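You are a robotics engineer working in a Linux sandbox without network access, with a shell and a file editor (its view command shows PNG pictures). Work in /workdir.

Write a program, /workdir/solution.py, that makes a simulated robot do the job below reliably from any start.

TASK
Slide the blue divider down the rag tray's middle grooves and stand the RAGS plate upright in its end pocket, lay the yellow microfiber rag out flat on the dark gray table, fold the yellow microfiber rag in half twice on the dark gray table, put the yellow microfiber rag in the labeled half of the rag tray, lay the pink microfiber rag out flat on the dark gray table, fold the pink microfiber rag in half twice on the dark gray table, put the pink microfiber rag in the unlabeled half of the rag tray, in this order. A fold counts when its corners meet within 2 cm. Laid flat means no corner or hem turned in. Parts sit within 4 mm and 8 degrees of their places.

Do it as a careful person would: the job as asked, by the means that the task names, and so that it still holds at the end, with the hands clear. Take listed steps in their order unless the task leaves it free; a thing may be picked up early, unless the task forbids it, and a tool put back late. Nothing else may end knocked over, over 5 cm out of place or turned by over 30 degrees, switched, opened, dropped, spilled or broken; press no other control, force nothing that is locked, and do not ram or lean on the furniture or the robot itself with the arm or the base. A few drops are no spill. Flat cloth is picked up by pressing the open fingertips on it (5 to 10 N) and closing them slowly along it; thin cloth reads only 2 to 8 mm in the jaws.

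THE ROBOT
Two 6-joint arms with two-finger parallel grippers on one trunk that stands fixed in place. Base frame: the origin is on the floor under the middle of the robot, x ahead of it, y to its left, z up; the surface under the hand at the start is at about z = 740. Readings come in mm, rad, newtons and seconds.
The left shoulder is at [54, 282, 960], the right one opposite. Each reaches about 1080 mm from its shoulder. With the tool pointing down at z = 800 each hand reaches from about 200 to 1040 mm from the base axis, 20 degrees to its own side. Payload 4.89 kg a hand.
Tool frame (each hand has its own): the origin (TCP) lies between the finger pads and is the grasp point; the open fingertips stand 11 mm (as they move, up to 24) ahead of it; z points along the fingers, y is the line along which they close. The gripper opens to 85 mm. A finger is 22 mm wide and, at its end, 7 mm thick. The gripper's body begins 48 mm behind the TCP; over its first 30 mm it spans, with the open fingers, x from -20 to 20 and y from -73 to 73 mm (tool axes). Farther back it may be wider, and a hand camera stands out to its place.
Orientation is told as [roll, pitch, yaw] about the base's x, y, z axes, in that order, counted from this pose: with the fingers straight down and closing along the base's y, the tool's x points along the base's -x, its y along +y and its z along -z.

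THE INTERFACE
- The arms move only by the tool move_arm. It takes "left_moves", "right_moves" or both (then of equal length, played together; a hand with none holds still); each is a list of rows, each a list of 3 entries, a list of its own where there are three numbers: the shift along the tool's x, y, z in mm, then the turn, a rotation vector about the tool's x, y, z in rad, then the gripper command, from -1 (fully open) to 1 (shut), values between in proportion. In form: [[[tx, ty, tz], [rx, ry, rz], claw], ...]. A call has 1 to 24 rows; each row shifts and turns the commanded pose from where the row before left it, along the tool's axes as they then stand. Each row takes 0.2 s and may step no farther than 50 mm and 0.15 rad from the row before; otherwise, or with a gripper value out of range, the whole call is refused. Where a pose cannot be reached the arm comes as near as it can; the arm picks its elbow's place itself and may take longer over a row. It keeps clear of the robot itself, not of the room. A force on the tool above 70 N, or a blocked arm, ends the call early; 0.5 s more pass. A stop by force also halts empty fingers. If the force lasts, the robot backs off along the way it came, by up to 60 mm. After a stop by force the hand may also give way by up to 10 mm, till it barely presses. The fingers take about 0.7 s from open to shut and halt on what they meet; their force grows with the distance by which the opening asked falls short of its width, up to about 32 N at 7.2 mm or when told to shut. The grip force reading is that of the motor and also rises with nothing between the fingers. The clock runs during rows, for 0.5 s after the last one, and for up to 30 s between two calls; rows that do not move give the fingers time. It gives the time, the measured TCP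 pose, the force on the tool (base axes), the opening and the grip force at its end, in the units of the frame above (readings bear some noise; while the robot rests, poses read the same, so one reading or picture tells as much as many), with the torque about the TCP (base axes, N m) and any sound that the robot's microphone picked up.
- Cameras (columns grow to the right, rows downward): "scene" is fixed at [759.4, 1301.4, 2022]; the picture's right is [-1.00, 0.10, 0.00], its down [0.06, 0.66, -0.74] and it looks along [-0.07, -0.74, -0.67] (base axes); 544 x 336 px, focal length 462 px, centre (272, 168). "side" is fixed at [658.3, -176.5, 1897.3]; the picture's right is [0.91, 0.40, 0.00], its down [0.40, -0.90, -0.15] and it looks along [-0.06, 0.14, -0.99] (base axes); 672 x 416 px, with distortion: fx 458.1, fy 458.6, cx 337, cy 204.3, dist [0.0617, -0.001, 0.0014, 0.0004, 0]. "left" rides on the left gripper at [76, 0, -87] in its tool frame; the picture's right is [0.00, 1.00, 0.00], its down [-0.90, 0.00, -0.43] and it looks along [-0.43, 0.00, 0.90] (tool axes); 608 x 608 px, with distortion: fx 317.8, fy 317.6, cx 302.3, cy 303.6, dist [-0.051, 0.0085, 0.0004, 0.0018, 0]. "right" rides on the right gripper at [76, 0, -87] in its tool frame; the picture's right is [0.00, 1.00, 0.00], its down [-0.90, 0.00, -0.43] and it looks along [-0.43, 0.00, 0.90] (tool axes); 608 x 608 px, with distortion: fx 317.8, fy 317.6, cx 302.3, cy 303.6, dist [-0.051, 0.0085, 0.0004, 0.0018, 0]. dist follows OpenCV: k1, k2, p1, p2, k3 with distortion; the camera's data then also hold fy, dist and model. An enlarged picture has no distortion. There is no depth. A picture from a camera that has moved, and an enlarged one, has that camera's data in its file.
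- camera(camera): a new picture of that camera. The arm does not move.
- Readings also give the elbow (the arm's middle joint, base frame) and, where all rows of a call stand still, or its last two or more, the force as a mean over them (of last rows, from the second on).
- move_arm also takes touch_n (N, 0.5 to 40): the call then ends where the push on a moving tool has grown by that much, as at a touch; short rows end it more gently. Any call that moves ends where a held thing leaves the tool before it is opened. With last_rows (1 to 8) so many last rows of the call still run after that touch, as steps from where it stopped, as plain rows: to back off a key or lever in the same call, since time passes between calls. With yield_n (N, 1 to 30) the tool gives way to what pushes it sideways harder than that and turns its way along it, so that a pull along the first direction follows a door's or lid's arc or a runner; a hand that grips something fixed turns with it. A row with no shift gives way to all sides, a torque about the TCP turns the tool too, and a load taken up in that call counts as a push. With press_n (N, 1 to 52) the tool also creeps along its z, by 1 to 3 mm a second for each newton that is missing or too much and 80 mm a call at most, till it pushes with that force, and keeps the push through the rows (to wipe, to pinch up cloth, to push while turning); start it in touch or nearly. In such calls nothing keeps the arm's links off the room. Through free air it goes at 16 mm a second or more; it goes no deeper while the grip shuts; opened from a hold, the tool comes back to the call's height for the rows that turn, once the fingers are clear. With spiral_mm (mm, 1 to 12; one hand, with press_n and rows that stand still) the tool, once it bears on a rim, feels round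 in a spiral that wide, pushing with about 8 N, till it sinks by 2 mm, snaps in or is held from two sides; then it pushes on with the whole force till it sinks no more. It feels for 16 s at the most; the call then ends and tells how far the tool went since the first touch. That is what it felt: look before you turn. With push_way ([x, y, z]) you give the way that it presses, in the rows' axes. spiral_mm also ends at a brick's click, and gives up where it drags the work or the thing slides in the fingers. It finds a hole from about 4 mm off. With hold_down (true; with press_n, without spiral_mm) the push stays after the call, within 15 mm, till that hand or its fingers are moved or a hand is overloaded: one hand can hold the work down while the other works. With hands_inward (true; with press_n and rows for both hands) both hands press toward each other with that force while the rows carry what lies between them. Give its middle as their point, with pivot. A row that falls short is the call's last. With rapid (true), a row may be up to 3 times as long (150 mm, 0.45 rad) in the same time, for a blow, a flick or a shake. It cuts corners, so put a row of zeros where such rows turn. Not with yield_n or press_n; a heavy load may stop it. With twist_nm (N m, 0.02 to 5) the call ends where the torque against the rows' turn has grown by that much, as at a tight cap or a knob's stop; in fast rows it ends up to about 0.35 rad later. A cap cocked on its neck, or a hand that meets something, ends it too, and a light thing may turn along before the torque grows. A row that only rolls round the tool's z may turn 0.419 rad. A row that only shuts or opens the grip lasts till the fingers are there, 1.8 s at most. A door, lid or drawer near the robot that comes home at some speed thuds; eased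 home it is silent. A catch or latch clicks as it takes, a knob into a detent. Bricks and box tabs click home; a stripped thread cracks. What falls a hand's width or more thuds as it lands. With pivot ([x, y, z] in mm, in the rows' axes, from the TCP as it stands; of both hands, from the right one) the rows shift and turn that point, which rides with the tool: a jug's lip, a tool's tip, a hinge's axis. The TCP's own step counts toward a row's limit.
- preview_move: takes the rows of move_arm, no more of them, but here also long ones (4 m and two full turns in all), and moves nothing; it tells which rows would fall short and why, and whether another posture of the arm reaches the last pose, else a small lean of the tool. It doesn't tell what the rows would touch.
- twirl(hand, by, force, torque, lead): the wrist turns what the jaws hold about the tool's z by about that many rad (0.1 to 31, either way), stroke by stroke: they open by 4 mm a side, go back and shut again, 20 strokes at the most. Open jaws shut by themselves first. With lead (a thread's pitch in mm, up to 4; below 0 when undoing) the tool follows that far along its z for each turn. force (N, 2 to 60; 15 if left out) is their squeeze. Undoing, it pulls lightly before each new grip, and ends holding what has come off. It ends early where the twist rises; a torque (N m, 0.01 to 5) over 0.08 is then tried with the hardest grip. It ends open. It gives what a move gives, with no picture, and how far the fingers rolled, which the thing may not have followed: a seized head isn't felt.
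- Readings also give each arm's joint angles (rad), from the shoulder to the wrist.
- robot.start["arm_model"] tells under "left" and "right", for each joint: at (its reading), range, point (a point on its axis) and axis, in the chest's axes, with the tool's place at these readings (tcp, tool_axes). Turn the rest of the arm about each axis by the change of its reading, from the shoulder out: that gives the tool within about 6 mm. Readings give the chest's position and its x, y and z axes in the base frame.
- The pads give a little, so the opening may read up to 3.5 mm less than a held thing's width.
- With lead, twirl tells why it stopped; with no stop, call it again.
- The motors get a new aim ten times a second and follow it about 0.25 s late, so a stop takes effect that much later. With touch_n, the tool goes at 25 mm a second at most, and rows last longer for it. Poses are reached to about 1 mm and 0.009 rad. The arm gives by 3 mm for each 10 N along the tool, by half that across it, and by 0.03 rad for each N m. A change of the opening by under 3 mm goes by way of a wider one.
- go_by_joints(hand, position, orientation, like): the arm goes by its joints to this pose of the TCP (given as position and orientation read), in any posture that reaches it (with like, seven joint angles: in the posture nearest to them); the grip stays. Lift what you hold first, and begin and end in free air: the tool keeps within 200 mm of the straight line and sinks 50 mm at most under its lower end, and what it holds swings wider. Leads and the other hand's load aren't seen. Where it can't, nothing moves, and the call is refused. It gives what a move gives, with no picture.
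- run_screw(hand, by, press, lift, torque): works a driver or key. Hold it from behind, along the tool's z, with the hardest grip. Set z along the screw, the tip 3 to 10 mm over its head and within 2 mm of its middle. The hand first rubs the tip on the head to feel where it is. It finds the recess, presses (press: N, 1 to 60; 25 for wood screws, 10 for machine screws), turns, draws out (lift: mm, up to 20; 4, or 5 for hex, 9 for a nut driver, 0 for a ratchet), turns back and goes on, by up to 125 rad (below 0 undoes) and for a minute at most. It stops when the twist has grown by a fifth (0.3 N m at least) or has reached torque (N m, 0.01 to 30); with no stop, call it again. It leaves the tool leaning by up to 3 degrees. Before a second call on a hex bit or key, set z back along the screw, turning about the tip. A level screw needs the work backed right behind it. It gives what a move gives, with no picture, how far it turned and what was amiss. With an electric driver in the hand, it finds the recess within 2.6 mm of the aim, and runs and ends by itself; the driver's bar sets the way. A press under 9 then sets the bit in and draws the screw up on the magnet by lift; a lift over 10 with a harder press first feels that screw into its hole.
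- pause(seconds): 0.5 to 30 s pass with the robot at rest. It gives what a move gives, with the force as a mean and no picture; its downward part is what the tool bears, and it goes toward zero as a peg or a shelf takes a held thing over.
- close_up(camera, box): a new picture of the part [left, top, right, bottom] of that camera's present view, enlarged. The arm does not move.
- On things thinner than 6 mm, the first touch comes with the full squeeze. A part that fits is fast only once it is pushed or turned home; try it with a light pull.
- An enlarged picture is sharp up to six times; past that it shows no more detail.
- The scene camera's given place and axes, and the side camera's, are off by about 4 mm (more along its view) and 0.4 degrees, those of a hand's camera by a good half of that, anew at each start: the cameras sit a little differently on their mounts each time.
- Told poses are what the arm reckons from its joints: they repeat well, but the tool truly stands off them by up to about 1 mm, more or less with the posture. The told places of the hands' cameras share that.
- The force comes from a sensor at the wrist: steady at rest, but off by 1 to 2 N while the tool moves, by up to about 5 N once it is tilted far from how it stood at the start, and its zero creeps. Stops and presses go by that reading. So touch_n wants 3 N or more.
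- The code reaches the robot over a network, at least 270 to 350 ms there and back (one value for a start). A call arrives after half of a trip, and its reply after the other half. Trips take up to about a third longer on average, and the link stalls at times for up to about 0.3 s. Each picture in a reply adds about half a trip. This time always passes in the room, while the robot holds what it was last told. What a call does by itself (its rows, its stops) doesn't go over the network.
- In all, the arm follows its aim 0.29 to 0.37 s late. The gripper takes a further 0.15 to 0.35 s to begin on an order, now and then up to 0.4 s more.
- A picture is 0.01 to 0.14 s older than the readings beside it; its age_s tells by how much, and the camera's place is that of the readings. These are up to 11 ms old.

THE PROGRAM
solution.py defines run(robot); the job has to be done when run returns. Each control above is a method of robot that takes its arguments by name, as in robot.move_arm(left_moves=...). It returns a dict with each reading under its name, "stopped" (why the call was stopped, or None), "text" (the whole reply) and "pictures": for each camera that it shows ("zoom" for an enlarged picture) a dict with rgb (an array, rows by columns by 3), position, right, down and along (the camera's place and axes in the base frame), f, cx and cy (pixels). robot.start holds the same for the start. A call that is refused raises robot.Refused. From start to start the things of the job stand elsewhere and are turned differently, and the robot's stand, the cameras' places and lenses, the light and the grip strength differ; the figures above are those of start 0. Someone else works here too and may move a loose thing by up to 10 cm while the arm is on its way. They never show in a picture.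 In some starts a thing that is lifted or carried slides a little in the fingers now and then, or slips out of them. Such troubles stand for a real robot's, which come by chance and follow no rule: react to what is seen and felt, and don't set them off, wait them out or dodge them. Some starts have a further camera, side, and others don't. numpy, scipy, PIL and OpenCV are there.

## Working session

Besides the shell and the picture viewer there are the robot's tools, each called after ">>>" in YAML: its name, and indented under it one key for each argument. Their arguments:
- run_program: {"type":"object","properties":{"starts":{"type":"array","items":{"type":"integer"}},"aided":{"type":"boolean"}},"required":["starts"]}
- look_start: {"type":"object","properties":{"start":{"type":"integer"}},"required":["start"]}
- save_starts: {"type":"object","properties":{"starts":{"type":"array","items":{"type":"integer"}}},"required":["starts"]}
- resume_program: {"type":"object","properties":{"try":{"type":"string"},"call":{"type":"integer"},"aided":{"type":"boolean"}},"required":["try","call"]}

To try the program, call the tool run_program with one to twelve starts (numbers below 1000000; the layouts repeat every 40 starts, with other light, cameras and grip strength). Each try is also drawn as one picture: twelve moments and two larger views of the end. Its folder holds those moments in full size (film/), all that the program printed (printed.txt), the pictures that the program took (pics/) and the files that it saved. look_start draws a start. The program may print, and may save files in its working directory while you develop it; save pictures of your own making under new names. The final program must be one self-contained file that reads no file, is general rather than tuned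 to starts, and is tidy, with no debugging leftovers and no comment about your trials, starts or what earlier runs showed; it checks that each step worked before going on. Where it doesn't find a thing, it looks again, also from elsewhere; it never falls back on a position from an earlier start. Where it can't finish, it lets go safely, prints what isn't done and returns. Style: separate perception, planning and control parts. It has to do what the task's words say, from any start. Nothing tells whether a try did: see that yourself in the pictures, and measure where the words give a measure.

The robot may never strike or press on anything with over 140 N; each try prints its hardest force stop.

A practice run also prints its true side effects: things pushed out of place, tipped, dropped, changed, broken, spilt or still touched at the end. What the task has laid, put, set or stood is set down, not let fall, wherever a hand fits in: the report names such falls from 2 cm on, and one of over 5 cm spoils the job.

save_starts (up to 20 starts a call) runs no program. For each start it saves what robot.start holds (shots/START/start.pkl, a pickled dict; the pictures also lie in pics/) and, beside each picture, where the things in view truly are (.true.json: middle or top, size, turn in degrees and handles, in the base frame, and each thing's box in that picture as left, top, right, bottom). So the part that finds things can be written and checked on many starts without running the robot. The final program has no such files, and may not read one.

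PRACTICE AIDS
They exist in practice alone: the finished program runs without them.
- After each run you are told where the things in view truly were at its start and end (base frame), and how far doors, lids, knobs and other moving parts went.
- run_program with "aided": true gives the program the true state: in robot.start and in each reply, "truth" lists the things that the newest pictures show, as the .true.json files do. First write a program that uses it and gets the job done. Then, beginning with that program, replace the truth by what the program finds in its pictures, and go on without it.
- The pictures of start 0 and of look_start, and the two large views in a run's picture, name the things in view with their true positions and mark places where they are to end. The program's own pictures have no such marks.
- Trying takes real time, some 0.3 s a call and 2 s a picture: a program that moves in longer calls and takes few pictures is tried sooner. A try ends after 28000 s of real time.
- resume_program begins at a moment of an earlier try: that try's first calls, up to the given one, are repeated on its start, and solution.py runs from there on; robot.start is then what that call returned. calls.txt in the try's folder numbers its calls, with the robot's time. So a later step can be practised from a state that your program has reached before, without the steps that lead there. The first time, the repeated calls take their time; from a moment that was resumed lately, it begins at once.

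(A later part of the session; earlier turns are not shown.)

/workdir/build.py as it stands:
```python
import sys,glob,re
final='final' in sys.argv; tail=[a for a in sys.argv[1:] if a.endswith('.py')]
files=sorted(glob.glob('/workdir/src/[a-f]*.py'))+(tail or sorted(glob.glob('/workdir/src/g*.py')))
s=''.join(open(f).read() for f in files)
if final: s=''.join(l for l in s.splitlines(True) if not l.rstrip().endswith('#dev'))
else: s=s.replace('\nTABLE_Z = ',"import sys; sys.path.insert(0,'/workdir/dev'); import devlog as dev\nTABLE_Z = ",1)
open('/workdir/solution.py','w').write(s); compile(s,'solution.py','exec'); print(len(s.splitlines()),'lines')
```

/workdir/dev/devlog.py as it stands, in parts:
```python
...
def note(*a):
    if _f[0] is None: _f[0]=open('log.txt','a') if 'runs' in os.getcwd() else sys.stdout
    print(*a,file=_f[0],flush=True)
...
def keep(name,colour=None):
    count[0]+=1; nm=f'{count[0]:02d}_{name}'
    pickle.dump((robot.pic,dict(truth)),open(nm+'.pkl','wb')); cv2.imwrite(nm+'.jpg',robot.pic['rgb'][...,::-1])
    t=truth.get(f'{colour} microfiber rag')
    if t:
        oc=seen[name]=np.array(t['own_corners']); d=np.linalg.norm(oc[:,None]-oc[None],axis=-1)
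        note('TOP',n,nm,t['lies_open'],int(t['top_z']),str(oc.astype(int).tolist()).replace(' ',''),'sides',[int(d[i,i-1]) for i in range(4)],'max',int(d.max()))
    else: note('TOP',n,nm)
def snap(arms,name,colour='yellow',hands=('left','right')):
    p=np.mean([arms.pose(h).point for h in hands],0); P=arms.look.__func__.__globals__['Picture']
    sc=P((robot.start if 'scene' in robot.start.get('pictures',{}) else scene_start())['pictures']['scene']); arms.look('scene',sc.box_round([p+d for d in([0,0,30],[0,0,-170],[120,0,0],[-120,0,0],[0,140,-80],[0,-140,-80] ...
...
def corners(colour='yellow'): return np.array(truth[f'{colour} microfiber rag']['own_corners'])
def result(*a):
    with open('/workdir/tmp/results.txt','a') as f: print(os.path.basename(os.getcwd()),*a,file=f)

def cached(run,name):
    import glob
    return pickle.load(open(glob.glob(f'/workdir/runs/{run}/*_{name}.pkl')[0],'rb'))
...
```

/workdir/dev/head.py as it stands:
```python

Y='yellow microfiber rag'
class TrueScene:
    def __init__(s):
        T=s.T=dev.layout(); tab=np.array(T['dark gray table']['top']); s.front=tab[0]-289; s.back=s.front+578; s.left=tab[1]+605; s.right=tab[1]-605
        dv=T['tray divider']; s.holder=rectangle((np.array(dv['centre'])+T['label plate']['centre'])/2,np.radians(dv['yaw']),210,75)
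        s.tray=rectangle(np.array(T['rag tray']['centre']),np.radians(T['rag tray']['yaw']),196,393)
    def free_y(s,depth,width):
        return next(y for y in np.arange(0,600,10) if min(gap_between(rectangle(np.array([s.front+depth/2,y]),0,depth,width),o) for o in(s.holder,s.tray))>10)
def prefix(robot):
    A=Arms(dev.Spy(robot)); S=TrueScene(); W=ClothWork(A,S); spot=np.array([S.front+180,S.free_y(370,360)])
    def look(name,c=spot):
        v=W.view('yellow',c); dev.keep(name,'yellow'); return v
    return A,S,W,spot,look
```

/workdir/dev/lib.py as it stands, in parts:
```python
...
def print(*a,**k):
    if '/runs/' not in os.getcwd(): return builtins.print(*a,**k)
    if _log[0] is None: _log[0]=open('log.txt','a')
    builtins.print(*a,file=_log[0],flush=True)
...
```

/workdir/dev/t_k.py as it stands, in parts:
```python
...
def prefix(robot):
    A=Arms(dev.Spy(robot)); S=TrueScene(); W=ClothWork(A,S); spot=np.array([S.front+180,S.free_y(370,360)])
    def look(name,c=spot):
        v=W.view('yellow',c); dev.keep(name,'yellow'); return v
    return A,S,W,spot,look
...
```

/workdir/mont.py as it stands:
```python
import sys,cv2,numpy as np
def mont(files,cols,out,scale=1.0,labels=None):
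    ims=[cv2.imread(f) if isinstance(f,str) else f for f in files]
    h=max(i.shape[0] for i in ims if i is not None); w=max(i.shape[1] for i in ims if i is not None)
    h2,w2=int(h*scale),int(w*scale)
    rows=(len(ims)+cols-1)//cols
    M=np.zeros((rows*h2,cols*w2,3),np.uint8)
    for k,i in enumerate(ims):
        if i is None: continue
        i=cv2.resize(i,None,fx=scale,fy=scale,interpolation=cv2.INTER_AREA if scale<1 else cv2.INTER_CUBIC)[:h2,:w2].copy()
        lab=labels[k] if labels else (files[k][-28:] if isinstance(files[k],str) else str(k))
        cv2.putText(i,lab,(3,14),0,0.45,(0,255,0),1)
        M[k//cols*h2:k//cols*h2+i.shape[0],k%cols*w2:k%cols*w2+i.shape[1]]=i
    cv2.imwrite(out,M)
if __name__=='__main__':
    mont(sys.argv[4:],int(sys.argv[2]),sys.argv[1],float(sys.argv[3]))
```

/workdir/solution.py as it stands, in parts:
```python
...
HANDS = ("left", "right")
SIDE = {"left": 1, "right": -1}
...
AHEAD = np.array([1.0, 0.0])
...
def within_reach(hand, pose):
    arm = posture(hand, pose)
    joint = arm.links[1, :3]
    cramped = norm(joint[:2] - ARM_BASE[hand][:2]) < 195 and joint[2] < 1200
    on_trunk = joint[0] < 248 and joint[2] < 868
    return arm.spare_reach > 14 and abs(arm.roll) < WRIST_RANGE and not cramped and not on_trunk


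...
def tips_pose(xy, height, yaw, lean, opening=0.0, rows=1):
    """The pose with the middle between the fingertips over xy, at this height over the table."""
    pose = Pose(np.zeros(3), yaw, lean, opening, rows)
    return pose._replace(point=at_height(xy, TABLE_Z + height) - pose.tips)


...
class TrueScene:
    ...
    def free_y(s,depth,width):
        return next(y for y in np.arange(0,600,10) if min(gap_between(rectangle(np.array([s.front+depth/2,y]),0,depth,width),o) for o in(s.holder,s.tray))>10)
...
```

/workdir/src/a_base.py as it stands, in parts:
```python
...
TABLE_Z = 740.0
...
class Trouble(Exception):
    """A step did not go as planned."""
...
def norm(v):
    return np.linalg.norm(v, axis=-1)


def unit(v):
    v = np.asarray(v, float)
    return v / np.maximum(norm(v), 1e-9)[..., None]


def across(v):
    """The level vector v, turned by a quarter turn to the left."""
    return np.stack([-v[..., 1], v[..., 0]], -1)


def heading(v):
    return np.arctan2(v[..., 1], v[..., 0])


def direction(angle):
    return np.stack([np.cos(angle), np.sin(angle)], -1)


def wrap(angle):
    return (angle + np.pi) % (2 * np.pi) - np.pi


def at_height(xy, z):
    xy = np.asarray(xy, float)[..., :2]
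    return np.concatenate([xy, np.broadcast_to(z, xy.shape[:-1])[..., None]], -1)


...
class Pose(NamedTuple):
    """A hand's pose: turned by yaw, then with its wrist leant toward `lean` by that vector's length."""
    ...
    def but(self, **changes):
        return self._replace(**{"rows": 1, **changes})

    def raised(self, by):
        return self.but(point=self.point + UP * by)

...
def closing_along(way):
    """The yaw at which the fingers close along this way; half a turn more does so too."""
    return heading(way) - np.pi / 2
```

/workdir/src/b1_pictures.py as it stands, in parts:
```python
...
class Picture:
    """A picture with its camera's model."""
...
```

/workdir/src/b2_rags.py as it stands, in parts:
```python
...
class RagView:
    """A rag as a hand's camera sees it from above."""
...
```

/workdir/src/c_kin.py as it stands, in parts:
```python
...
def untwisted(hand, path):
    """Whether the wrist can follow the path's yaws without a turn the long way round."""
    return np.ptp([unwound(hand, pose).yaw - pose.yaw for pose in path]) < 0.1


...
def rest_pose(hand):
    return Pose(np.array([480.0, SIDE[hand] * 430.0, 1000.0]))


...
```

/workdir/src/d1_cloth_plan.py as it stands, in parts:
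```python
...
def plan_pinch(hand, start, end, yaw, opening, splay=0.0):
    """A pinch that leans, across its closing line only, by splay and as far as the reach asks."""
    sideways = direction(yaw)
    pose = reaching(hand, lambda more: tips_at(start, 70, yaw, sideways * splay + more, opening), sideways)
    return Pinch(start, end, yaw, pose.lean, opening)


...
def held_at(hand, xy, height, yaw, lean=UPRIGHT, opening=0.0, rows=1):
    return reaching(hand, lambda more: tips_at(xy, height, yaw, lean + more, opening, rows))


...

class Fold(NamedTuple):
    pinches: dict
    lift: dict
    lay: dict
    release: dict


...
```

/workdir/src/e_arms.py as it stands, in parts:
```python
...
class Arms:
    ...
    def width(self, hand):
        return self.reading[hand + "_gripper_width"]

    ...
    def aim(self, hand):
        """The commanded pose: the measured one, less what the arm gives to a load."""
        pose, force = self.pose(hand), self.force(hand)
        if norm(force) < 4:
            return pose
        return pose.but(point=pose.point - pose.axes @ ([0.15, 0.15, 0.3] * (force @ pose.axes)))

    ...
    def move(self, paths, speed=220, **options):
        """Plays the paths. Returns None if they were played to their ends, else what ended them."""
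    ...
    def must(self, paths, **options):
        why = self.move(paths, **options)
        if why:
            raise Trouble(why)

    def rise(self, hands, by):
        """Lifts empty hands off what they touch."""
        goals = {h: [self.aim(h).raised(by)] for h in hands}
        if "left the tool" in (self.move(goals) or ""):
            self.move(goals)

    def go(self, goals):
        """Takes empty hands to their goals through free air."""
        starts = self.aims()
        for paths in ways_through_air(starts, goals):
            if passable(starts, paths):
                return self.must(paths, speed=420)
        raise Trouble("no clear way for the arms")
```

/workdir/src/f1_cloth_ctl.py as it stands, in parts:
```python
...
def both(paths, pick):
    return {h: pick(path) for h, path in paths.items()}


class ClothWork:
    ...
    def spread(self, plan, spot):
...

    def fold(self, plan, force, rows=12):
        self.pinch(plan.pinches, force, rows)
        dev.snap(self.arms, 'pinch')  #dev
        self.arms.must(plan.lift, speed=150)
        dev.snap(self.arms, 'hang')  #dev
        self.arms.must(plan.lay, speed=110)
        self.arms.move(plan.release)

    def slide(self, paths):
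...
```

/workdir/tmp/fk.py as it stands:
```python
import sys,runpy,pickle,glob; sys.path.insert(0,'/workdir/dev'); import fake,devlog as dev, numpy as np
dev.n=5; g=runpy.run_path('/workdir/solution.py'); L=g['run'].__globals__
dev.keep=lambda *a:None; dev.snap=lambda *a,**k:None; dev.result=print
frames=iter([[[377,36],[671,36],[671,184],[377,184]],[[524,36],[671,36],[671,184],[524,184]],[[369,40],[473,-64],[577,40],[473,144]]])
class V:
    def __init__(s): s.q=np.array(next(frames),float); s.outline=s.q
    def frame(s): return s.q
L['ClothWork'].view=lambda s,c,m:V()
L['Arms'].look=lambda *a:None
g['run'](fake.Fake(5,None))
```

View /workdir/v/a.png

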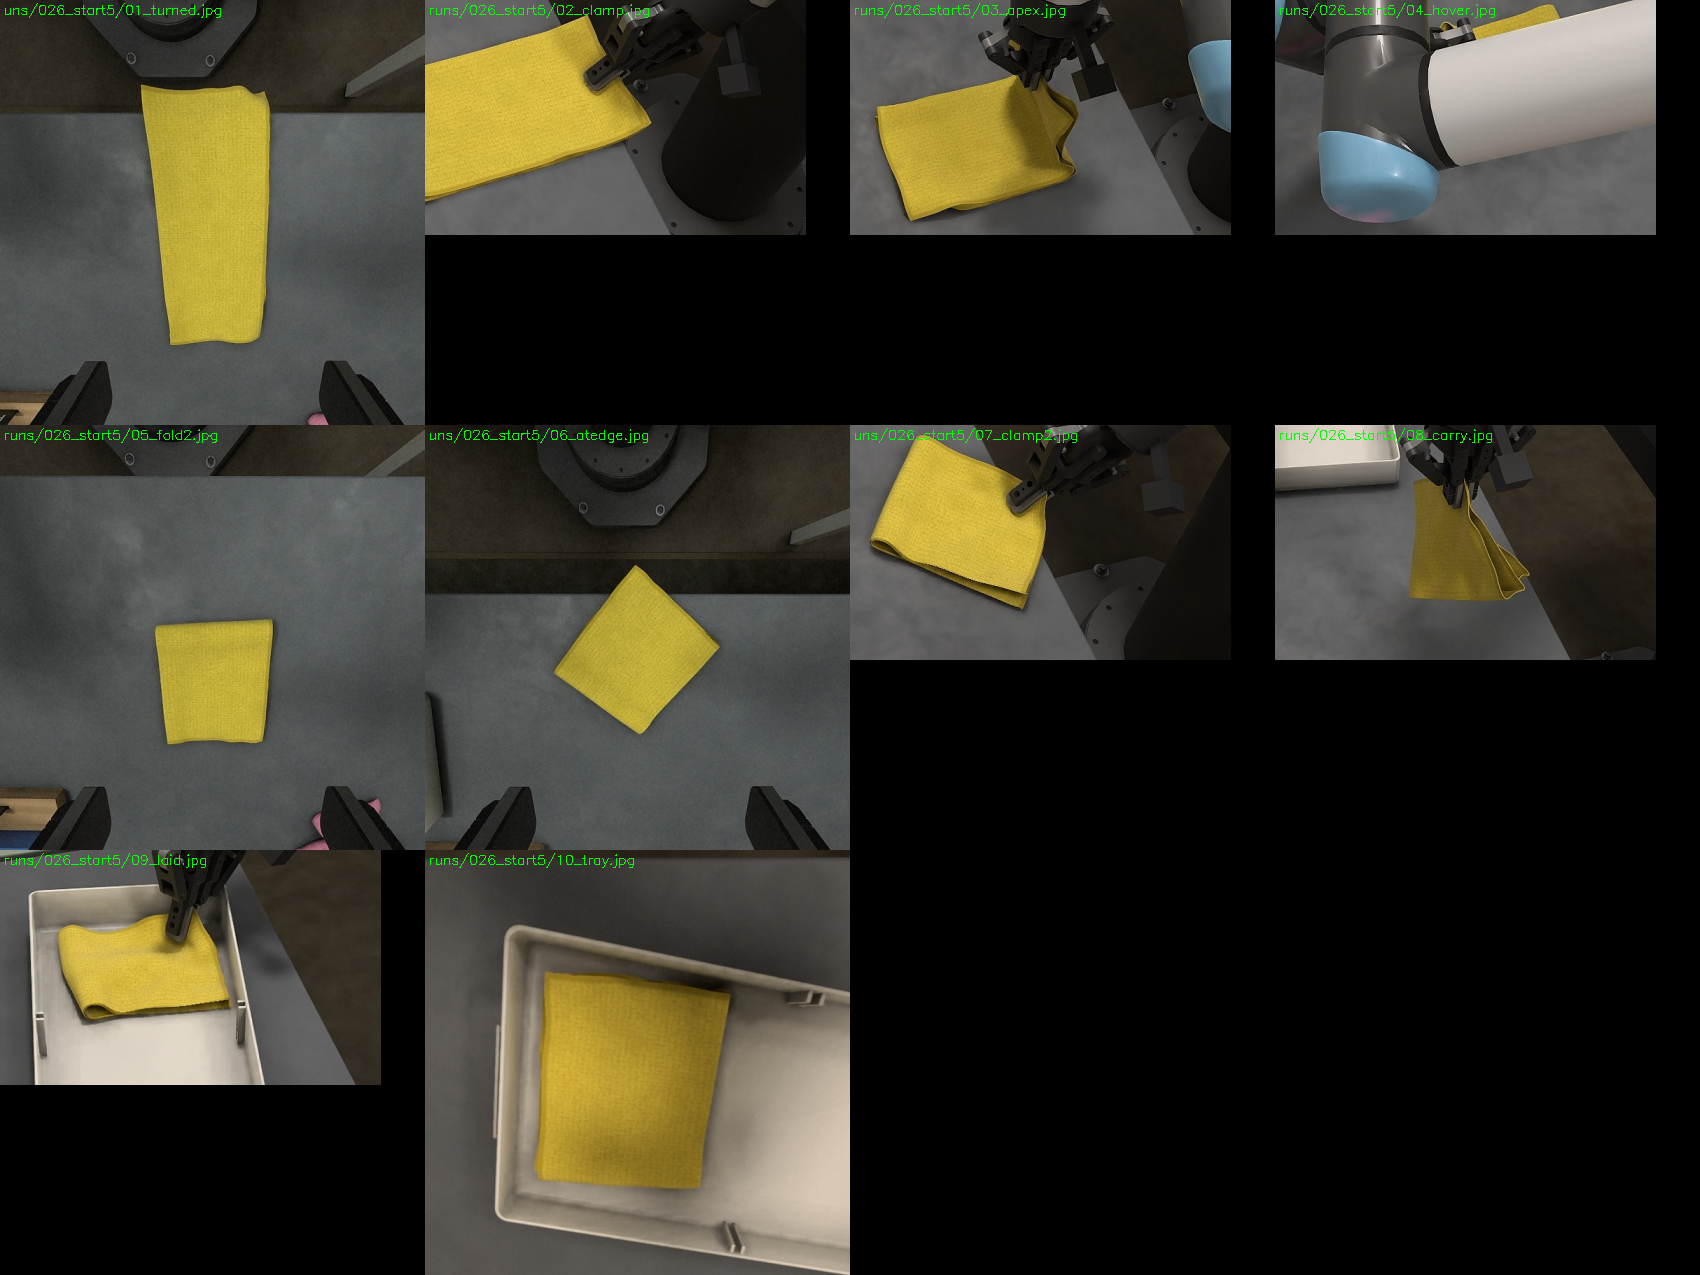

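```bash
cd /workdir; cat dev/tv.py; cat > tmp/reach.py <<'E'
import sys; sys.path.insert(0,'/workdir/dev'); import devlog as dev, runpy, numpy as np
g=runpy.run_path('/workdir/solution.py'); globals().update(g['run'].__globals__)
for n in range(20):
    dev.n=n; S=TrueScene(); T=S.T
    hc=S.holder.mean(0); tc=S.tray.mean(0)
    ys=[S.free_y(d,w) for d,w in((370,360),(330,340),(280,330))]
    def maxlean(h,xy,yaw):
        return max([l for l in np.arange(-.6,.95,.05) if within_reach(h,tips_pose(np.array(xy),15,yaw,AHEAD*l))] or [-9])
    y=ys[2]
    print(n,int(S.front),'holder',(hc-[S.front,0]).astype(int),'hmin',int(S.holder[:,0].min()-S.front),int(S.holder[:,1].max()),'traymaxy',int(S.tray[:,1].max()),'left',int(S.left),ys,'lean',[round(maxlean(h,[S.front+240,y+SIDE[h]*122],-np.pi/2),2) for h in HANDS],[round(maxlean(h,[S.front+240,y+SIDE[h]*122],np.pi/2),2) for h in HANDS],'Y',(np.array(T[Y]['centre'][:2])-[S.front,0]).astype(int),'P',(np.array(T['pink microfiber rag']['centre'][:2])-[S.front,0]).astype(int))
E
python3 tmp/reach.py
```

```text
import sys,glob,pickle,types,numpy as np,cv2
sys.path.insert(0,'/workdir'); sys.path.insert(0,'/workdir/dev')
from mont import mont
def load():
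    g={}; s=''.join(open(f).read() for f in sorted(glob.glob('/workdir/src/[a-f]*.py')))
    import devlog; g['dev']=devlog; exec(compile(s,'src','exec'),g); return types.SimpleNamespace(**g)
L=load()
def topview(f,half=215,grain=1.0,colour='yellow',marks=True):
    pic,tr=pickle.load(open(f,'rb'))[:2]; t=tr[f'{colour} microfiber rag']; oc=np.array(t['own_corners'])
    P=L.Picture(pic); T=L.TopView(P,np.array(t['centre'][:2]),half,grain=grain); im=T.rgb[...,::-1].copy()
    if marks:
        for k,c in enumerate(oc):
            p=T.pixel(P.on_level(P.pixels(c),742)).astype(int); cv2.circle(im,tuple(map(int,p)),7,(0,0,255),1); cv2.putText(im,f'{int(c[2]-740)}',tuple(map(int,p+[8,-8])),0,.4,(255,255,255),1)
    return im
if __name__=='__main__':
    fs=sys.argv[2:]; mont([topview(f) for f in fs],int(sys.argv[1]),'/workdir/v/a.png',.9,[f.split('runs/')[-1][:-4] for f in fs])
0 411 holder [405  10] hmin 351 119 traymaxy -63 left 600 [np.int64(280), np.int64(120), np.int64(120)] lean [np.float64(0.9), np.float64(0.75)] [np.float64(0.9), np.float64(0.75)] Y [145 321] P [396 263]
1 411 holder [ 445 -136] hmin 375 -24 traymaxy -290 left 500 [np.int64(140), np.int64(0), np.int64(0)] lean [np.float64(0.9), np.float64(0.9)] [np.float64(0.9), np.float64(0.9)] Y [122 157] P [346 266]
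2 411 holder [436 -23] hmin 385 85 traymaxy -166 left 600 [np.int64(30), np.int64(20), np.int64(0)] lean [np.float64(0.9), np.float64(0.9)] [np.float64(0.9), np.float64(0.9)] Y [128 327] P [424 343]
3 511 holder [375  -8] hmin 330 98 traymaxy -291 left 550 [np.int64(290), np.int64(280), np.int64(0)] lean [np.float64(0.6), np.float64(0.6)] [np.float64(0.6), np.float64(0.6)] Y [106 240] P [336 234]
4 461 holder [371 -50] hmin 280 57 traymaxy -180 left 600 [np.int64(250), np.int64(240), np.int64(200)] lean [np.float64(0.9), np.float64(0.4)] [np.float64(0.9), np.float64(0.4)] Y [128 303] P [380 272]
5 411 holder [ 388 -218] hmin 348 -112 traymaxy -223 left 450 [np.int64(80), np.int64(0), np.int64(0)] lean [np.float64(0.9), np.float64(0.9)] [np.float64(0.9), np.float64(0.9)] Y [ 94 171] P [377 116]
6 561 holder [270 -84] hmin 183 24 traymaxy -224 left 550 [np.int64(220), np.int64(210), np.int64(190)] lean [np.float64(0.55), np.float64(0.05)] [np.float64(0.55), np.float64(0.05)] Y [164 274] P [362 236]
7 361 holder [380  -6] hmin 333 101 traymaxy -134 left 650 [np.int64(300), np.int64(140), np.int64(0)] lean [np.float64(0.9), np.float64(0.9)] [np.float64(0.9), np.float64(0.9)] Y [173 355] P [378 392]
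8 511 holder [297 -25] hmin 225 85 traymaxy -276 left 550 [np.int64(280), np.int64(270), np.int64(240)] lean [np.float64(0.75), np.float64(0.15)] [np.float64(0.75), np.float64(0.15)] Y [175 245] P [415 251]
9 361 holder [ 355 -125] hmin 292 -13 traymaxy -257 left 550 [np.int64(180), np.int64(160), np.int64(0)] lean [np.float64(0.9), np.float64(0.9)] [np.float64(0.9), np.float64(0.9)] Y [168 298] P [385 198]
10 561 holder [ 376 -242] hmin 299 -130 traymaxy -171 left 500 [np.int64(50), np.int64(10), np.int64(10)] lean [np.float64(0.4), np.float64(0.4)] [np.float64(0.4), np.float64(0.4)] Y [143 215] P [366 273]
11 361 holder [356 -37] hmin 316 67 traymaxy -263 left 550 [np.int64(260), np.int64(250), np.int64(0)] lean [np.float64(0.9), np.float64(0.9)] [np.float64(0.9), np.float64(0.9)] Y [ 99 293] P [355 227]
12 411 holder [422  35] hmin 370 144 traymaxy -95 left 650 [np.int64(330), np.int64(60), np.int64(20)] lean [np.float64(0.9), np.float64(0.9)] [np.float64(0.9), np.float64(0.9)] Y [104 381] P [299 380]
13 511 holder [ 353 -139] hmin 291 -28 traymaxy -295 left 500 [np.int64(170), np.int64(150), np.int64(0)] lean [np.float64(0.6), np.float64(0.6)] [np.float64(0.6), np.float64(0.6)] Y [130 159] P [357 230]
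14 411 holder [ 347 -127] hmin 254 -20 traymaxy -275 left 500 [np.int64(170), np.int64(160), np.int64(140)] lean [np.float64(0.9), np.float64(0.7)] [np.float64(0.9), np.float64(0.7)] Y [ 96 207] P [305 258]
15 461 holder [402 -23] hmin 337 88 traymaxy -142 left 600 [np.int64(270), np.int64(250), np.int64(40)] lean [np.float64(0.8), np.float64(0.7)] [np.float64(0.8), np.float64(0.7)] Y [111 375] P [292 342]
16 461 holder [ 430 -192] hmin 376 -82 traymaxy -90 left 500 [np.int64(100), np.int64(90), np.int64(90)] lean [np.float64(0.9), np.float64(0.65)] [np.float64(0.9), np.float64(0.65)] Y [141 165] P [362 214]
17 511 holder [ 336 -120] hmin 252 -9 traymaxy -376 left 450 [np.int64(190), np.int64(140), np.int64(50)] lean [np.float64(0.65), np.float64(0.5)] [np.float64(0.65), np.float64(0.5)] Y [110 168] P [356 219]
18 461 holder [348  71] hmin 305 178 traymaxy -113 left 650 [np.int64(370), np.int64(360), np.int64(70)] lean [np.float64(0.85), np.float64(0.65)] [np.float64(0.85), np.float64(0.65)] Y [127 399] P [363 365]
19 411 holder [363  -2] hmin 303 108 traymaxy -158 left 550 [np.int64(300), np.int64(280), np.int64(0)] lean [np.float64(0.9), np.float64(0.9)] [np.float64(0.9), np.float64(0.9)] Y [130 208] P [391 241]
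```

```bash
cd /workdir; grep -v '^TOP' runs/011_start5/log.txt | cut -c1-150 | sed -n 1,62p; grep TOP runs/011_start5/log.txt; ls runs/011_start5/*.pkl
```

```text
[2.0 #1] pinch:631 n=6 l [788, 116, 829] F[0.1, 0.2, -0.5] w60.4 r [536, -328, 999] F[0.1, -0.1, 1.2] w85.1
[3.4 #2] pinch:632 n=2 l [788, 116, 765] F[0.3, 0.2, 2.6] w60.4
[6.1 #3] pinch:633 n=5 press_n l [789, 115, 768] F[-0.3, -1.4, 9.7] w7.6
[11.2 #4] flatten:681 n=21 l [873, 320, 894] F[0.2, -0.1, -0.6] w69.9
[13.8 #5] view:625 n=7 l [511, 169, 1040] F[0.2, -0.2, -0.4] w85.1 r [455, -179, 1021] F[-0.3, -0.4, 0.8] w85.1
[17.0 #7] pinch:631 n=8 l [570, 192, 831] F[0.2, 0.3, 0.3] w49.6 r [462, 55, 831] F[-0.3, 0.3, 0.2] w50.7
[18.4 #8] pinch:632 n=2 l [569, 192, 768] F[-0.5, 0.1, 1.0] w49.6 r [460, 55, 767] F[-0.2, 0.1, -0.1] w50.7
[22.4 #9] pinch:633 n=7 press_n l [553, 174, 765] F[-0.7, -0.4, 10.1] w3.2 r [486, 60, 766] F[0.1, -0.4, 12.0] w4.8
[24.9 #10] spread:639 n=8 l [462, 170, 1083] F[0.4, 0.5, -0.8] w2.9 r [461, -9, 1083] F[-0.3, -0.4, 0.3] w2.1
[27.3 #11] spread:640 n=12 touch_n l [461, 198, 1084] F[-0.5, -1.6, 0.0] w2.9 r [461, -38, 1084] F[-0.2, 0.6, 0.1] w2.1 stopped in row 7 (left hand): 
span 227.233911233659 {'left': np.False_, 'right': np.True_}
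[33.1 #12] spread:644 n=24 l [652, 192, 789] F[-0.4, -8.1, -0.3] w3.6 r [651, -31, 789] F[-0.3, 7.5, 1.1] w2.1
[34.5 #13] spread:644 n=2 l [705, 191, 770] F[-0.5, -7.3, 0.2] w3.6 r [705, -31, 771] F[-1.8, 7.9, 4.2] w2.1
[36.7 #14] spread:650 n=6 l [723, 214, 834] F[0.6, 1.1, 0.2] w23.9 r [722, -53, 834] F[0.0, 0.3, 0.1] w23.9
[39.0 #15] view:625 n=6 l [597, 80, 1042] F[-0.3, -0.3, 0.3] w85.1 r [540, -269, 1021] F[-0.3, 0.0, 1.0] w85.1
[42.8 #17] pinch:631 n=10 l [490, 187, 831] F[-0.2, 0.3, -0.5] w50.4 r [520, -60, 831] F[0.1, -0.2, 0.7] w50.0
[44.2 #18] pinch:632 n=2 l [490, 187, 767] F[0.6, 0.0, -0.5] w50.4 r [521, -62, 767] F[0.0, -0.2, 0.1] w50.0
[47.2 #19] pinch:633 n=7 press_n l [509, 169, 765] F[-1.5, 1.0, 8.5] w2.9 r [537, -40, 765] F[-0.3, 0.6, 8.4] w2.9
[49.8 #20] spread:639 n=8 l [463, 169, 1084] F[0.1, -0.3, -0.8] w2.9 r [462, -8, 1083] F[0.5, 0.1, 0.5] w2.9
[52.4 #21] spread:640 n=12 touch_n l [461, 200, 1084] F[0.4, -0.9, 0.4] w3.2 r [461, -39, 1084] F[0.4, 1.9, 0.3] w2.9 stopped in row 7 (right hand): t
span 231.97134879687854 {'left': np.True_, 'right': np.True_}
[58.2 #22] spread:644 n=24 l [654, 197, 789] F[-0.3, 0.1, 0.0] w2.9 r [653, -35, 789] F[-0.5, -0.2, 1.6] w2.9
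[59.5 #23] spread:644 n=2 l [708, 197, 770] F[-0.3, 0.4, 0.5] w2.9 r [707, -36, 769] F[-1.0, 0.4, 0.9] w2.9
[61.7 #24] spread:650 n=6 l [725, 215, 833] F[-0.8, -0.3, 0.0] w23.6 r [726, -54, 834] F[0.0, -0.2, 0.1] w23.6
[63.9 #25] view:625 n=6 l [596, 79, 1042] F[-0.1, 0.4, 0.8] w85.1 r [540, -269, 1022] F[-0.1, 0.3, 1.0] w85.1
miss [ 6.9 21.  19.3  8. ]
[67.5 #27] iron:654 n=10 l [499, 209, 826] F[-0.2, 0.6, 0.2] w20.3 r [476, -17, 825] F[-0.1, -0.1, 0.3] w19.9
[68.8 #28] iron:655 n=2 l [498, 208, 771] F[0.5, 0.6, 1.0] w19.9 r [476, -18, 772] F[0.6, -0.2, 0.5] w19.9
[72.2 #29] iron:656 n=12 press_n l [485, 226, 760] F[0.4, -1.3, 5.9] w62.9 r [460, -31, 760] F[1.3, 1.0, 4.5] w63.3
[73.6 #30] iron:657 n=2 l [485, 226, 807] F[0.2, -0.4, -0.4] w61.9 r [459, -32, 808] F[-0.2, -0.6, 0.2] w62.3
[75.9 #31] iron:654 n=7 l [700, 174, 825] F[-0.3, 0.4, 0.0] w19.6 r [688, -14, 826] F[-0.5, -0.3, 0.5] w19.6
[77.3 #32] iron:655 n=2 l [699, 174, 772] F[0.3, 0.5, -0.1] w19.6 r [688, -14, 771] F[1.1, 0.5, 0.7] w19.6
[80.6 #33] iron:656 n=12 press_n l [722, 192, 756] F[-1.5, 0.0, 5.2] w77.1 r [708, -38, 755] F[-1.5, 0.6, 5.5] w81.1
[82.0 #34] iron:657 n=2 l [722, 193, 803] F[0.3, -0.2, -0.2] w76.4 r [708, -39, 803] F[-0.5, -0.5, 0.2] w80.4
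[84.2 #35] view:625 n=6 l [596, 81, 1043] F[-0.9, 0.5, 0.3] w85.1 r [541, -269, 1022] F[-0.2, 0.1, 1.0] w84.4
[87.8 #37] pinch:631 n=10 l [484, 226, 831] F[-0.1, -0.5, 0.7] w50.0 r [460, -33, 830] F[-0.2, 0.3, 1.1] w50.0
[89.3 #38] pinch:632 n=2 l [484, 225, 767] F[0.4, 0.8, 0.8] w50.0 r [461, -31, 767] F[0.6, -0.9, 0.4] w50.0
[92.6 #39] pinch:633 n=7 press_n l [500, 206, 765] F[0.7, 1.3, 6.8] w3.2 r [480, -15, 765] F[-1.9, -2.2, 10.5] w1.5
[95.2 #40] spread:639 n=8 l [462, 171, 1082] F[0.4, -0.3, -0.1] w3.2 r [461, -11, 1084] F[-0.6, -0.4, -0.2] w1.5
[98.2 #41] spread:640 n=12 touch_n l [461, 207, 1083] F[0.2, -1.3, 0.1] w3.2 r [461, -47, 1084] F[-0.2, 0.7, 0.4] w1.5 stopped in row 8 (left hand): t
span 245.2594443048304 {'left': np.True_, 'right': np.True_}
[103.9 #42] spread:644 n=24 l [661, 202, 790] F[-0.4, -0.3, 0.0] w3.2 r [662, -43, 790] F[-0.2, 0.3, 0.8] w1.5
[105.3 #43] spread:644 n=2 l [714, 202, 770] F[-1.2, 0.2, 0.6] w3.2 r [715, -43, 771] F[0.1, -0.3, 1.2] w1.5
[107.5 #44] spread:650 n=6 l [731, 221, 834] F[-0.1, 0.3, -0.3] w23.6 r [732, -61, 834] F[-0.9, 0.8, -0.6] w24.3
[109.7 #45] view:625 n=6 l [595, 80, 1041] F[-0.3, 1.0, 0.1] w85.1 r [540, -270, 1020] F[-0.7, -0.1, 0.9] w85.1
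miss [ 3.2  3.  20.3  1.9]
[112.5 #47] iron:654 n=6 l [695, 189, 824] F[-0.3, 0.4, -0.2] w20.3 r [541, -271, 1020] F[-0.4, -0.7, 0.5] w85.1
[113.8 #48] iron:655 n=2 l [697, 188, 772] F[-0.5, 0.4, -0.5] w20.3
[117.2 #49] iron:656 n=12 press_n l [718, 210, 754] F[-1.2, -1.7, 6.2] w80.0
[118.5 #50] iron:657 n=2 l [717, 210, 802] F[0.2, -0.2, -0.5] w79.2
[121.3 #51] view:625 n=6 l [597, 80, 1041] F[-0.3, 0.5, 0.4] w85.1 r [540, -269, 1021] F[-0.2, -0.2, -0.1] w85.1
miss [3.1 2.2 4.3 2.6]
[124.2 #53] pinch:631 n=7 l [598, 212, 832] F[0.3, 0.4, -0.1] w50.4 r [595, -25, 831] F[0.0, -0.6, 1.1] w49.6
[125.8 #54] pinch:632 n=2 l [600, 210, 767] F[-0.2, 0.0, 0.2] w50.4 r [598, -25, 767] F[0.0, -0.7, 0.8] w49.6
[128.4 #55] pinch:633 n=5 press_n l [600, 211, 766] F[-1.2, -0.2, 10.8] w2.9 r [596, -24, 766] F[-2.0, 1.6, 11.7] w8.0
[131.7 #56] fold:661 n=12 l [451, 119, 920] F[0.3, -1.8, -0.3] w2.9 r [452, -119, 919] F[-0.2, 1.7, 0.6] w2.9
[137.2 #58] fold:663 n=20 l [586, 120, 771] F[-0.4, -0.8, 0.7] w2.9 r [587, -119, 773] F[-1.2, 0.5, -1.4] w2.9
[139.6 #59] fold:664 n=7 l [620, 120, 838] F[0.0, 0.3, -0.2] w21.7 r [620, -120, 839] F[-0.6, -1.0, -0.8] w21.7
[142.1 #60] view:625 n=7 l [547, -1, 1041] F[0.0, -0.1, 0.2] w85.1 r [490, -349, 1020] F[-0.2, 0.0, 0.4] w85.1
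frame [301.9 130.5 290.9 131.7] [ 4.8  2.5  0.9 11.4]
fold2 1 (True, True) 34.95379981534876
[146.1 #62] pinch:631 n=12 l [572, 4, 832] F[0.1, 0.3, 0.4] w56.0 r [461, 4, 831] F[0.0, -0.1, 1.5] w56.0
TOP 5 01_a 0.29 792 [[546,241,741],[463,176,763],[439,50,743],[585,208,742]] sides [51, 107, 129, 215] max 218
TOP 5 02_p 0.83 767 [[475,205,742],[512,-87,741],[767,-65,756],[762,166,745]] sides [289, 294, 256, 231] max 397
TOP 5 03_q 0.95 762 [[712,207,762],[713,-41,756],[450,-44,753],[474,239,750]] sides [240, 248, 263, 284] max 368
TOP 5 04_p 0.98 755 [[755,228,751],[733,-59,755],[447,-46,752],[471,245,745]] sides [284, 287, 286, 292] max 412
TOP 5 05_q 0.99 752 [[456,245,741],[452,-49,741],[739,-57,749],[731,215,751]] sides [276, 294, 287, 272] max 413
TOP 5 06_flat 1.0 749 [[458,246,741],[453,-47,741],[741,-57,746],[749,230,749]] sides [291, 293, 288, 287] max 414
TOP 5 07_hang 0.08 908 [[453,153,780],[451,-139,776],[453,-147,774],[483,130,778]] sides [37, 292, 8, 278] max 300
TOP 5 08_fold1 0.46 759 [[459,152,741],[457,-139,744],[458,-145,744],[468,138,741]] sides [16, 291, 6, 283] max 297
TOP 5 09_hang 0.08 911 [[446,-62,765],[441,-70,784],[470,-42,741],[457,-28,746]] sides [40, 21, 58, 19] max 58
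TOP 5 10_fold2 0.29 772 [[440,-69,741],[463,-81,745],[399,-14,741],[405,-10,744]] sides [68, 26, 92, 7] max 92
TOP 5 11_carry 0.11 952 [[410,-65,837],[433,-43,795],[386,30,724],[384,33,724]] sides [151, 52, 112, 3] max 151
TOP 5 12_tray 0.35 803 [[489,-598,745],[479,-569,759],[447,-347,741],[402,-503,749]] sides [128, 33, 225, 162] max 254
runs/011_start5/01_a.pkl
runs/011_start5/02_p.pkl
runs/011_start5/03_q.pkl
runs/011_start5/04_p.pkl
runs/011_start5/05_q.pkl
runs/011_start5/06_flat.pkl
runs/011_start5/07_hang.pkl
runs/011_start5/08_fold1.pkl
runs/011_start5/09_hang.pkl
runs/011_start5/10_fold2.pkl
runs/011_start5/11_carry.pkl
runs/011_start5/12_tray.pkl
```

```bash
cd /workdir; python3 - <<'E'
p='src/d1_cloth_plan.py'; s=open(p).read()
s=s[:s.index('class Fold(NamedTuple)')].rstrip()+'\n'
open(p,'w').write(s)
open('src/d2_fold_plan.py','w').write('''

OVERHANG = 34.0


def lower_tip_at(xy, height, yaw, way, slant, opening=0.0, rows=1):
    """The wrist leans toward `way`; the finger on that side has its pad's end over xy, at this height."""
    pose = Pose(np.zeros(3), yaw, way * slant, opening, rows)
    middle = at_height(xy - way * opening / 2 * np.cos(slant), TABLE_Z + height + opening / 2 * np.sin(slant))
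    return pose._replace(point=middle - pose.tips)


class Clamp(NamedTuple):
    """Cloth that juts out over the table's edge is taken from below and above, which leaves no crease."""
    edge: np.ndarray
    inward: np.ndarray
    overhang: float
    yaw: float
    slant: float

    @property
    def bite(self):
        return self.overhang - 6

    @property
    def tips(self):
        return self.edge - self.inward * 6

    def pose(self, out, height, opening, rows=1):
        return lower_tip_at(self.edge - self.inward * out, height, self.yaw, -self.inward, self.slant, opening, rows)

    def path(self, layers):
        out, under = 6 + self.bite * (1 - np.sin(self.slant)), -self.bite * np.cos(self.slant)
        return [self.pose(self.overhang + 18, 70, 80), self.pose(self.overhang + 18, under - 16, 80),
                self.pose(out, under - 16, 80), self.pose(out, under, 72, 2), self.pose(6, 1, 45, 4),
                self.pose(6, 1, 2 + 2 * layers, 5), self.pose(6, 1, 0, 2)]


def plan_clamp(hand, near, far, length, front, yaw):
    """A clamp on the line from near to far. The length of cloth along it tells how much droops over the edge."""
    inward = unit(far - near)
    edge = far - inward * (far[0] - front) / inward[0]
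    yaw += wrap(2 * (closing_along(inward) - yaw)) / 2
    for slant in np.arange(0.7, 0.2, -0.05):
        clamp = Clamp(edge, inward, length - norm(far - edge), yaw, slant)
        if all(within_reach(hand, pose) for pose in clamp.path(1)):
            return clamp
    raise Trouble("the table's edge is out of reach")


def let_go_path(xy, height, yaw, way, slant, bite):
    """The outer finger draws away from under the held end, which then sinks flat."""
    return [lower_tip_at(xy + way * out, height + up, yaw, way, slant, opening, rows) for out, up, opening, rows in (
        (10, 0, 12, 2), (bite + 14, 0, bite + 12, 4), (bite + 14, 0, bite + 12, 1), (bite + 14, 60, bite + 12, 1))]


def fold_path(hand, clamp, far, layers):
    """The arc that lays the clamped end on the far end, and the way to let go there."""
    way, height = clamp.inward, 14 + 2 * layers
    end = far - way * (clamp.bite + dev.opt.get('excess', 9))
    for slant in np.arange(dev.opt.get('slant', 0.3), -0.45, -0.05):
        release = let_go_path(end, height, clamp.yaw, way, slant, clamp.bite)
        if all(within_reach(hand, pose) for pose in release):
            break
    radius = norm(end - clamp.tips) / 2
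    arc = [lower_tip_at(clamp.tips + way * radius * (1 - np.cos(t)), height * t / np.pi + 0.72 * radius * np.sin(t),
                        clamp.yaw, way, np.interp(t, [0, np.pi / 2, np.pi], [-clamp.slant, min(0, slant), slant]))
           for t in np.linspace(0, np.pi, 9)[1:]]
    return arc, release


def slide_path(hand, start, goal, swing, yaw):
    """Open fingertips that press on the middle of a cloth, and shift and turn it."""
    def pose(shift, twist):
        point = start + (goal - start) * shift
        return plan_pinch(hand, point, point, yaw + swing * twist, 84).pose(7)

    return [pose(min(1, 2 * share), share) for share in np.linspace(0, 1, 9)]


def lift_path(clamp, length):
    """Peels a clamped cloth off the table till it hangs free."""
    arc = [lower_tip_at(clamp.tips + clamp.inward * 0.8 * length * (1 - np.cos(t)), 4 + length * np.sin(t), clamp.yaw,
                        -clamp.inward, clamp.slant * (1 - t / (np.pi / 2))) for t in np.linspace(0, np.pi / 2, 5)[1:]]
    return arc + [arc[-1].raised(85)]


def stow_path(hand, middle, way, yaw, diagonal, bite):
    """Lays a folded rag that hangs by a corner along a diagonal of its half of the tray."""
    end, hang = middle + way * (diagonal / 2 - bite - 5), diagonal - bite

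    def pose(back, height, slant=0.0, opening=0.0, rows=1):
        return held_at(hand, end - way * back, height, yaw, way * slant, opening, rows)

    return ([pose(hang - 10, hang + 85), pose(hang - 10, hang + 15)],
            [pose(hang - 35, hang - 2), pose(0.55 * hang, 0.72 * hang, 0.15), pose(0.22 * hang, 0.38 * hang, 0.2),
             pose(0, 19, 0.2)],
            [pose(0, 19, 0.2, 18, 3), pose(0, 19, 0.2, 18), pose(-2, 64, 0.15, 18, 5), pose(-2, 115, 0, 18)])
''')
p='src/f1_cloth_ctl.py'; s=open(p).read()
s=s[:s.index('    def fold(self, plan')]+'''    def slide(self, start, goal, swing, line):
        """Shifts and turns the cloth with fingertips that stand on it along this line."""
        arms = self.arms
        paths = [slide_path("left", start, goal, swing, yaw) for yaw in wrap(closing_along(line) + np.array([0, np.pi]))]
        paths = [p for p in paths if untwisted("left", p) and all(within_reach("left", pose) for pose in p)]
        if not paths:
            raise Trouble("the rag is out of reach")
        path = min(paths, key=lambda p: abs(p[4].yaw))
        arms.go({"left": path[0].raised(60)})
        arms.must({"left": path[:1]})
        arms.must({"left": [path[0].but(rows=5)]}, press_n=6)
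        sunk = arms.aim("left").point[2] - path[0].point[2]
        arms.move({"left": [pose.raised(sunk) for pose in path[1:]]}, speed=110, press_n=6)
        arms.rise(["left"], 60)

    def clamp(self, clamps, layers):
        paths = both(clamps, lambda c: c.path(layers))
        self.arms.go(both(paths, lambda p: p[0]))
        self.arms.must(both(paths, lambda p: p[1:]), speed=150)
        self.check_hold(clamps)

    def check_hold(self, hands):
        if any(self.arms.width(h) < 0.8 for h in hands):
            raise Trouble("the fingers hold nothing")

    def fold(self, corners, length, places, layers):
        """Folds the end that juts out onto the far end. places: hand, and its share of the way from right to left."""
        clamps, paths = {}, {}
        for hand, share in places.items():
            near, far = corners[:2] + (corners[:1:-1] - corners[:2]) * share
            clamps[hand] = plan_clamp(hand, near, far, length, self.scene.front, -SIDE[hand] * np.pi / 2)
            paths[hand] = fold_path(hand, clamps[hand], far, layers)
        dev.note('clamps', clamps)  #dev
        self.clamp(clamps, layers)
        self.arms.must(both(paths, lambda p: p[0]), speed=110)
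        self.check_hold(places)
        dev.snap(self.arms, f'hover{layers}', hands=list(places))  #dev
        self.arms.move(both(paths, lambda p: p[1]), speed=150)
'''
open(p,'w').write(s)
E
(cat dev/head.py; cat <<'E'
def to_edge(W,look,q,line,reach,y,name):
    goal=np.array([W.scene.front+reach,y]); W.slide(q.mean(0),goal,wrap(-heading(line)),line if name!='edge1' else across(line)); return look(name,goal)
def chain(A,S,W,look,v,y):
    q=v.frame(); L=(norm(q[1]-q[0])+norm(q[2]-q[3]))/2; dev.note('flat',norm(q-np.roll(q,1,0)))
    q=to_edge(W,look,q,unit(q[1]+q[2]-q[0]-q[3]),L/2-OVERHANG,y,'edge1').frame(); dev.note(q)
    W.fold(q,L,{'left':.915,'right':.085},1)
    q=look('fold1',np.array([S.front+185,y])).frame(); L=(norm(q[3]-q[0])+norm(q[2]-q[1]))/2; dev.note('strip',norm(q-np.roll(q,1,0)))
    q=to_edge(W,look,q,unit(q[2]+q[3]-q[0]-q[1]),L/2-OVERHANG,y,'edge2').frame(); dev.note(q)
    W.fold(q,L,{'left':.5},2)
    q=look('fold2',np.array([S.front+185,y])).frame(); dev.note('square',norm(q-np.roll(q,1,0)))
    D=norm(q[2]-q[0]); q=to_edge(W,look,q,unit(q[0]-q[2]),D/2-44,min(y,60),'edge3').frame(); k=np.argmin(q[:,0]); h='right'
    c=np.array(S.T['labeled half of the rag tray']['top'][:2]); ty=np.radians(S.T['rag tray']['yaw'])
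    g=max([direction(ty+np.pi/4+i*np.pi/2) for i in range(4)],key=lambda g:g@unit([-1,0]))
    for yaw in(np.pi/2,-np.pi/2):
        C=plan_clamp(h,q[k],q[k-2],D,S.front,yaw); P=stow_path(h,c,g,C.yaw+wrap(heading(g)-heading(-C.inward)),D,C.bite); T=C.path(4)+sum(P,[])
        if untwisted(h,T) and all(within_reach(h,p) for p in T): break
    dev.note(C); A.go({'left':rest_pose('left')}); W.clamp({h:C},4); A.must({h:lift_path(C,D-C.bite)},speed=130); A.must({h:P[0]},speed=160); A.must({h:P[1]},speed=90); dev.snap(A,'laid',hands=[h]); A.move({h:P[2]})
    A.go({h:held_at(h,c+[5,0],250,0.,opening=85)}); A.look(h,[150,50,450,350]); dev.keep('tray','yellow')
def run(robot):
    A,S,W,spot,look=prefix(robot); dev.opt['slant']=0.0
    pic,tr=dev.cached(f'011_start{dev.n}','flat')
    try: chain(A,S,W,look,RagView(Picture(pic),'yellow',spot),spot[1])
    except Trouble as e: dev.note('TROUBLE',e)
    dev.result(*[f'{k} {dev.rel(c)} {dev.spread(c)};' for k,c in dev.seen.items() if k in('fold1','fold2','tray')])
E
) > dev/t_k.py
python3 build.py dev/t_k.py; cd tmp; python3 - <<'E'
s=open('fk.py').read()
s=s.replace("frames=iter([","frames=iter([[[377,-67],[671,-67],[671,227],[377,227]],[[524,-67],[671,-67],[671,227],[524,227]],")
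open('fk.py','w').write(s)
E
python3 fk.py | cut -c1-200
```

```text
804 lines
flat [291.6 289.6 288.9 288. ]
[1.9 #1] slide:737 n=5 l [598, 93, 818] F[0.0, 0.0, 0.0] w84.0 r [536, -328, 999] F[0.0, 0.0, 0.0] w85.0 
[3.1 #2] slide:738 n=2 l [598, 93, 758] F[0.0, 0.0, 0.0] w84.0 
[5.0 #3] slide:739 n=5 press_n l [598, 93, 758] F[0.0, 0.0, 0.0] w84.0 
[7.4 #4] slide:741 n=8 press_n l [521, 80, 758] F[0.0, 0.0, 0.0] w84.0 
[8.7 #5] slide:742 n=2 l [521, 80, 818] F[0.0, 0.0, 0.0] w84.0 
[[377. -67.]
 [671. -67.]
 [671. 227.]
 [377. 227.]]
clamps {'left': Clamp(edge=array([411., 202.]), inward=array([1., 0.]), overhang=np.float64(28.79754638671875), yaw=np.float64(-1.5707963267948966), slant=np.float64(0.6499999999999999)), 'right': Cla
[11.1 #6] clamp:746 n=8 l [388, 202, 845] F[0.0, 0.0, 0.0] w80.0 r [386, -42, 846] F[0.0, 0.0, 0.0] w80.0 
[15.8 #7] clamp:747 n=19 l [390, 202, 760] F[0.0, 0.0, 0.0] w3 r [389, -42, 760] F[0.0, 0.0, 0.0] w3 
[20.4 #8] fold:763 n=19 l [639, 202, 780] F[0.0, 0.0, 0.0] w3 r [639, -42, 780] F[0.0, 0.0, 0.0] w3 
[23.1 #9] fold:766 n=9 l [659, 202, 839] F[0.0, 0.0, 0.0] w34.8 r [659, -42, 839] F[0.0, 0.0, 0.0] w34.8 
strip [294. 147. 294. 147.]
[25.3 #10] slide:737 n=7 l [598, 80, 818] F[0.0, 0.0, 0.0] w84.0 r [659, -42, 860] F[0.0, 0.0, 0.0] w34.8 
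[26.6 #11] slide:738 n=2 l [598, 80, 758] F[0.0, 0.0, 0.0] w84.0 
[28.4 #12] slide:739 n=5 press_n l [598, 80, 758] F[0.0, 0.0, 0.0] w84.0 
[32.5 #13] slide:741 n=16 press_n l [524, 80, 758] F[0.0, 0.0, 0.0] w84.0 
[33.7 #14] slide:742 n=2 l [524, 80, 818] F[0.0, 0.0, 0.0] w84.0 
[[377.  36.]
 [671.  36.]
 [671. 184.]
 [377. 184.]]
clamps {'left': Clamp(edge=array([411., 110.]), inward=array([1., 0.]), overhang=np.float64(34.0), yaw=np.float64(-1.5707963267948966), slant=np.float64(0.6499999999999999))}
[35.4 #15] clamp:746 n=4 l [383, 110, 845] F[0.0, 0.0, 0.0] w80.0 r [659, -42, 860] F[0.0, 0.0, 0.0] w34.8 
[40.0 #16] clamp:747 n=19 l [390, 110, 760] F[0.0, 0.0, 0.0] w3 
[44.6 #17] fold:763 n=19 l [634, 110, 782] F[0.0, 0.0, 0.0] w3 
[47.3 #18] fold:766 n=9 l [656, 110, 841] F[0.0, 0.0, 0.0] w40.0 
square [148. 147. 148. 147.]
[49.1 #19] slide:737 n=5 l [598, 110, 818] F[0.0, 0.0, 0.0] w84.0 r [659, -42, 860] F[0.0, 0.0, 0.0] w34.8 
[50.4 #20] slide:738 n=2 l [598, 110, 758] F[0.0, 0.0, 0.0] w84.0 
[52.2 #21] slide:739 n=5 press_n l [598, 110, 758] F[0.0, 0.0, 0.0] w84.0 
[57.9 #22] slide:741 n=24 press_n l [471, 60, 758] F[0.0, 0.0, 0.0] w84.0 
[59.1 #23] slide:742 n=2 l [471, 60, 818] F[0.0, 0.0, 0.0] w84.0 
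Clamp(edge=array([411.,  40.]), inward=array([1., 0.]), overhang=np.float64(42.5976989326584), yaw=np.float64(1.5707963267948966), slant=np.float64(0.7))
[61.4 #24] chain:797 n=7 l [480, 430, 1000] F[0.0, 0.0, 0.0] w85.0 r [659, -42, 860] F[0.0, 0.0, 0.0] w34.8 
[63.4 #25] clamp:746 n=6 l [480, 430, 1000] F[0.0, 0.0, 0.0] w85.0 r [373, 40, 846] F[0.0, 0.0, 0.0] w80.0 
[68.1 #26] clamp:747 n=19 r [389, 40, 760] F[0.0, 0.0, 0.0] w3 
[72.1 #27] chain:797 n=16 r [543, 40, 1025] F[0.0, 0.0, 0.0] w3 
[77.0 #28] chain:797 n=20 r [643, -467, 951] F[0.0, 0.0, 0.0] w3 
[80.8 #29] chain:797 n=15 r [507, -563, 784] F[0.0, 0.0, 0.0] w3 
[83.9 #30] chain:797 n=11 r [509, -561, 879] F[0.0, 0.0, 0.0] w18.0 
[86.5 #31] chain:798 n=9 l [480, 430, 1000] F[0.0, 0.0, 0.0] w85.0 r [567, -524, 1001] F[0.0, 0.0, 0.0] w85.0 
```

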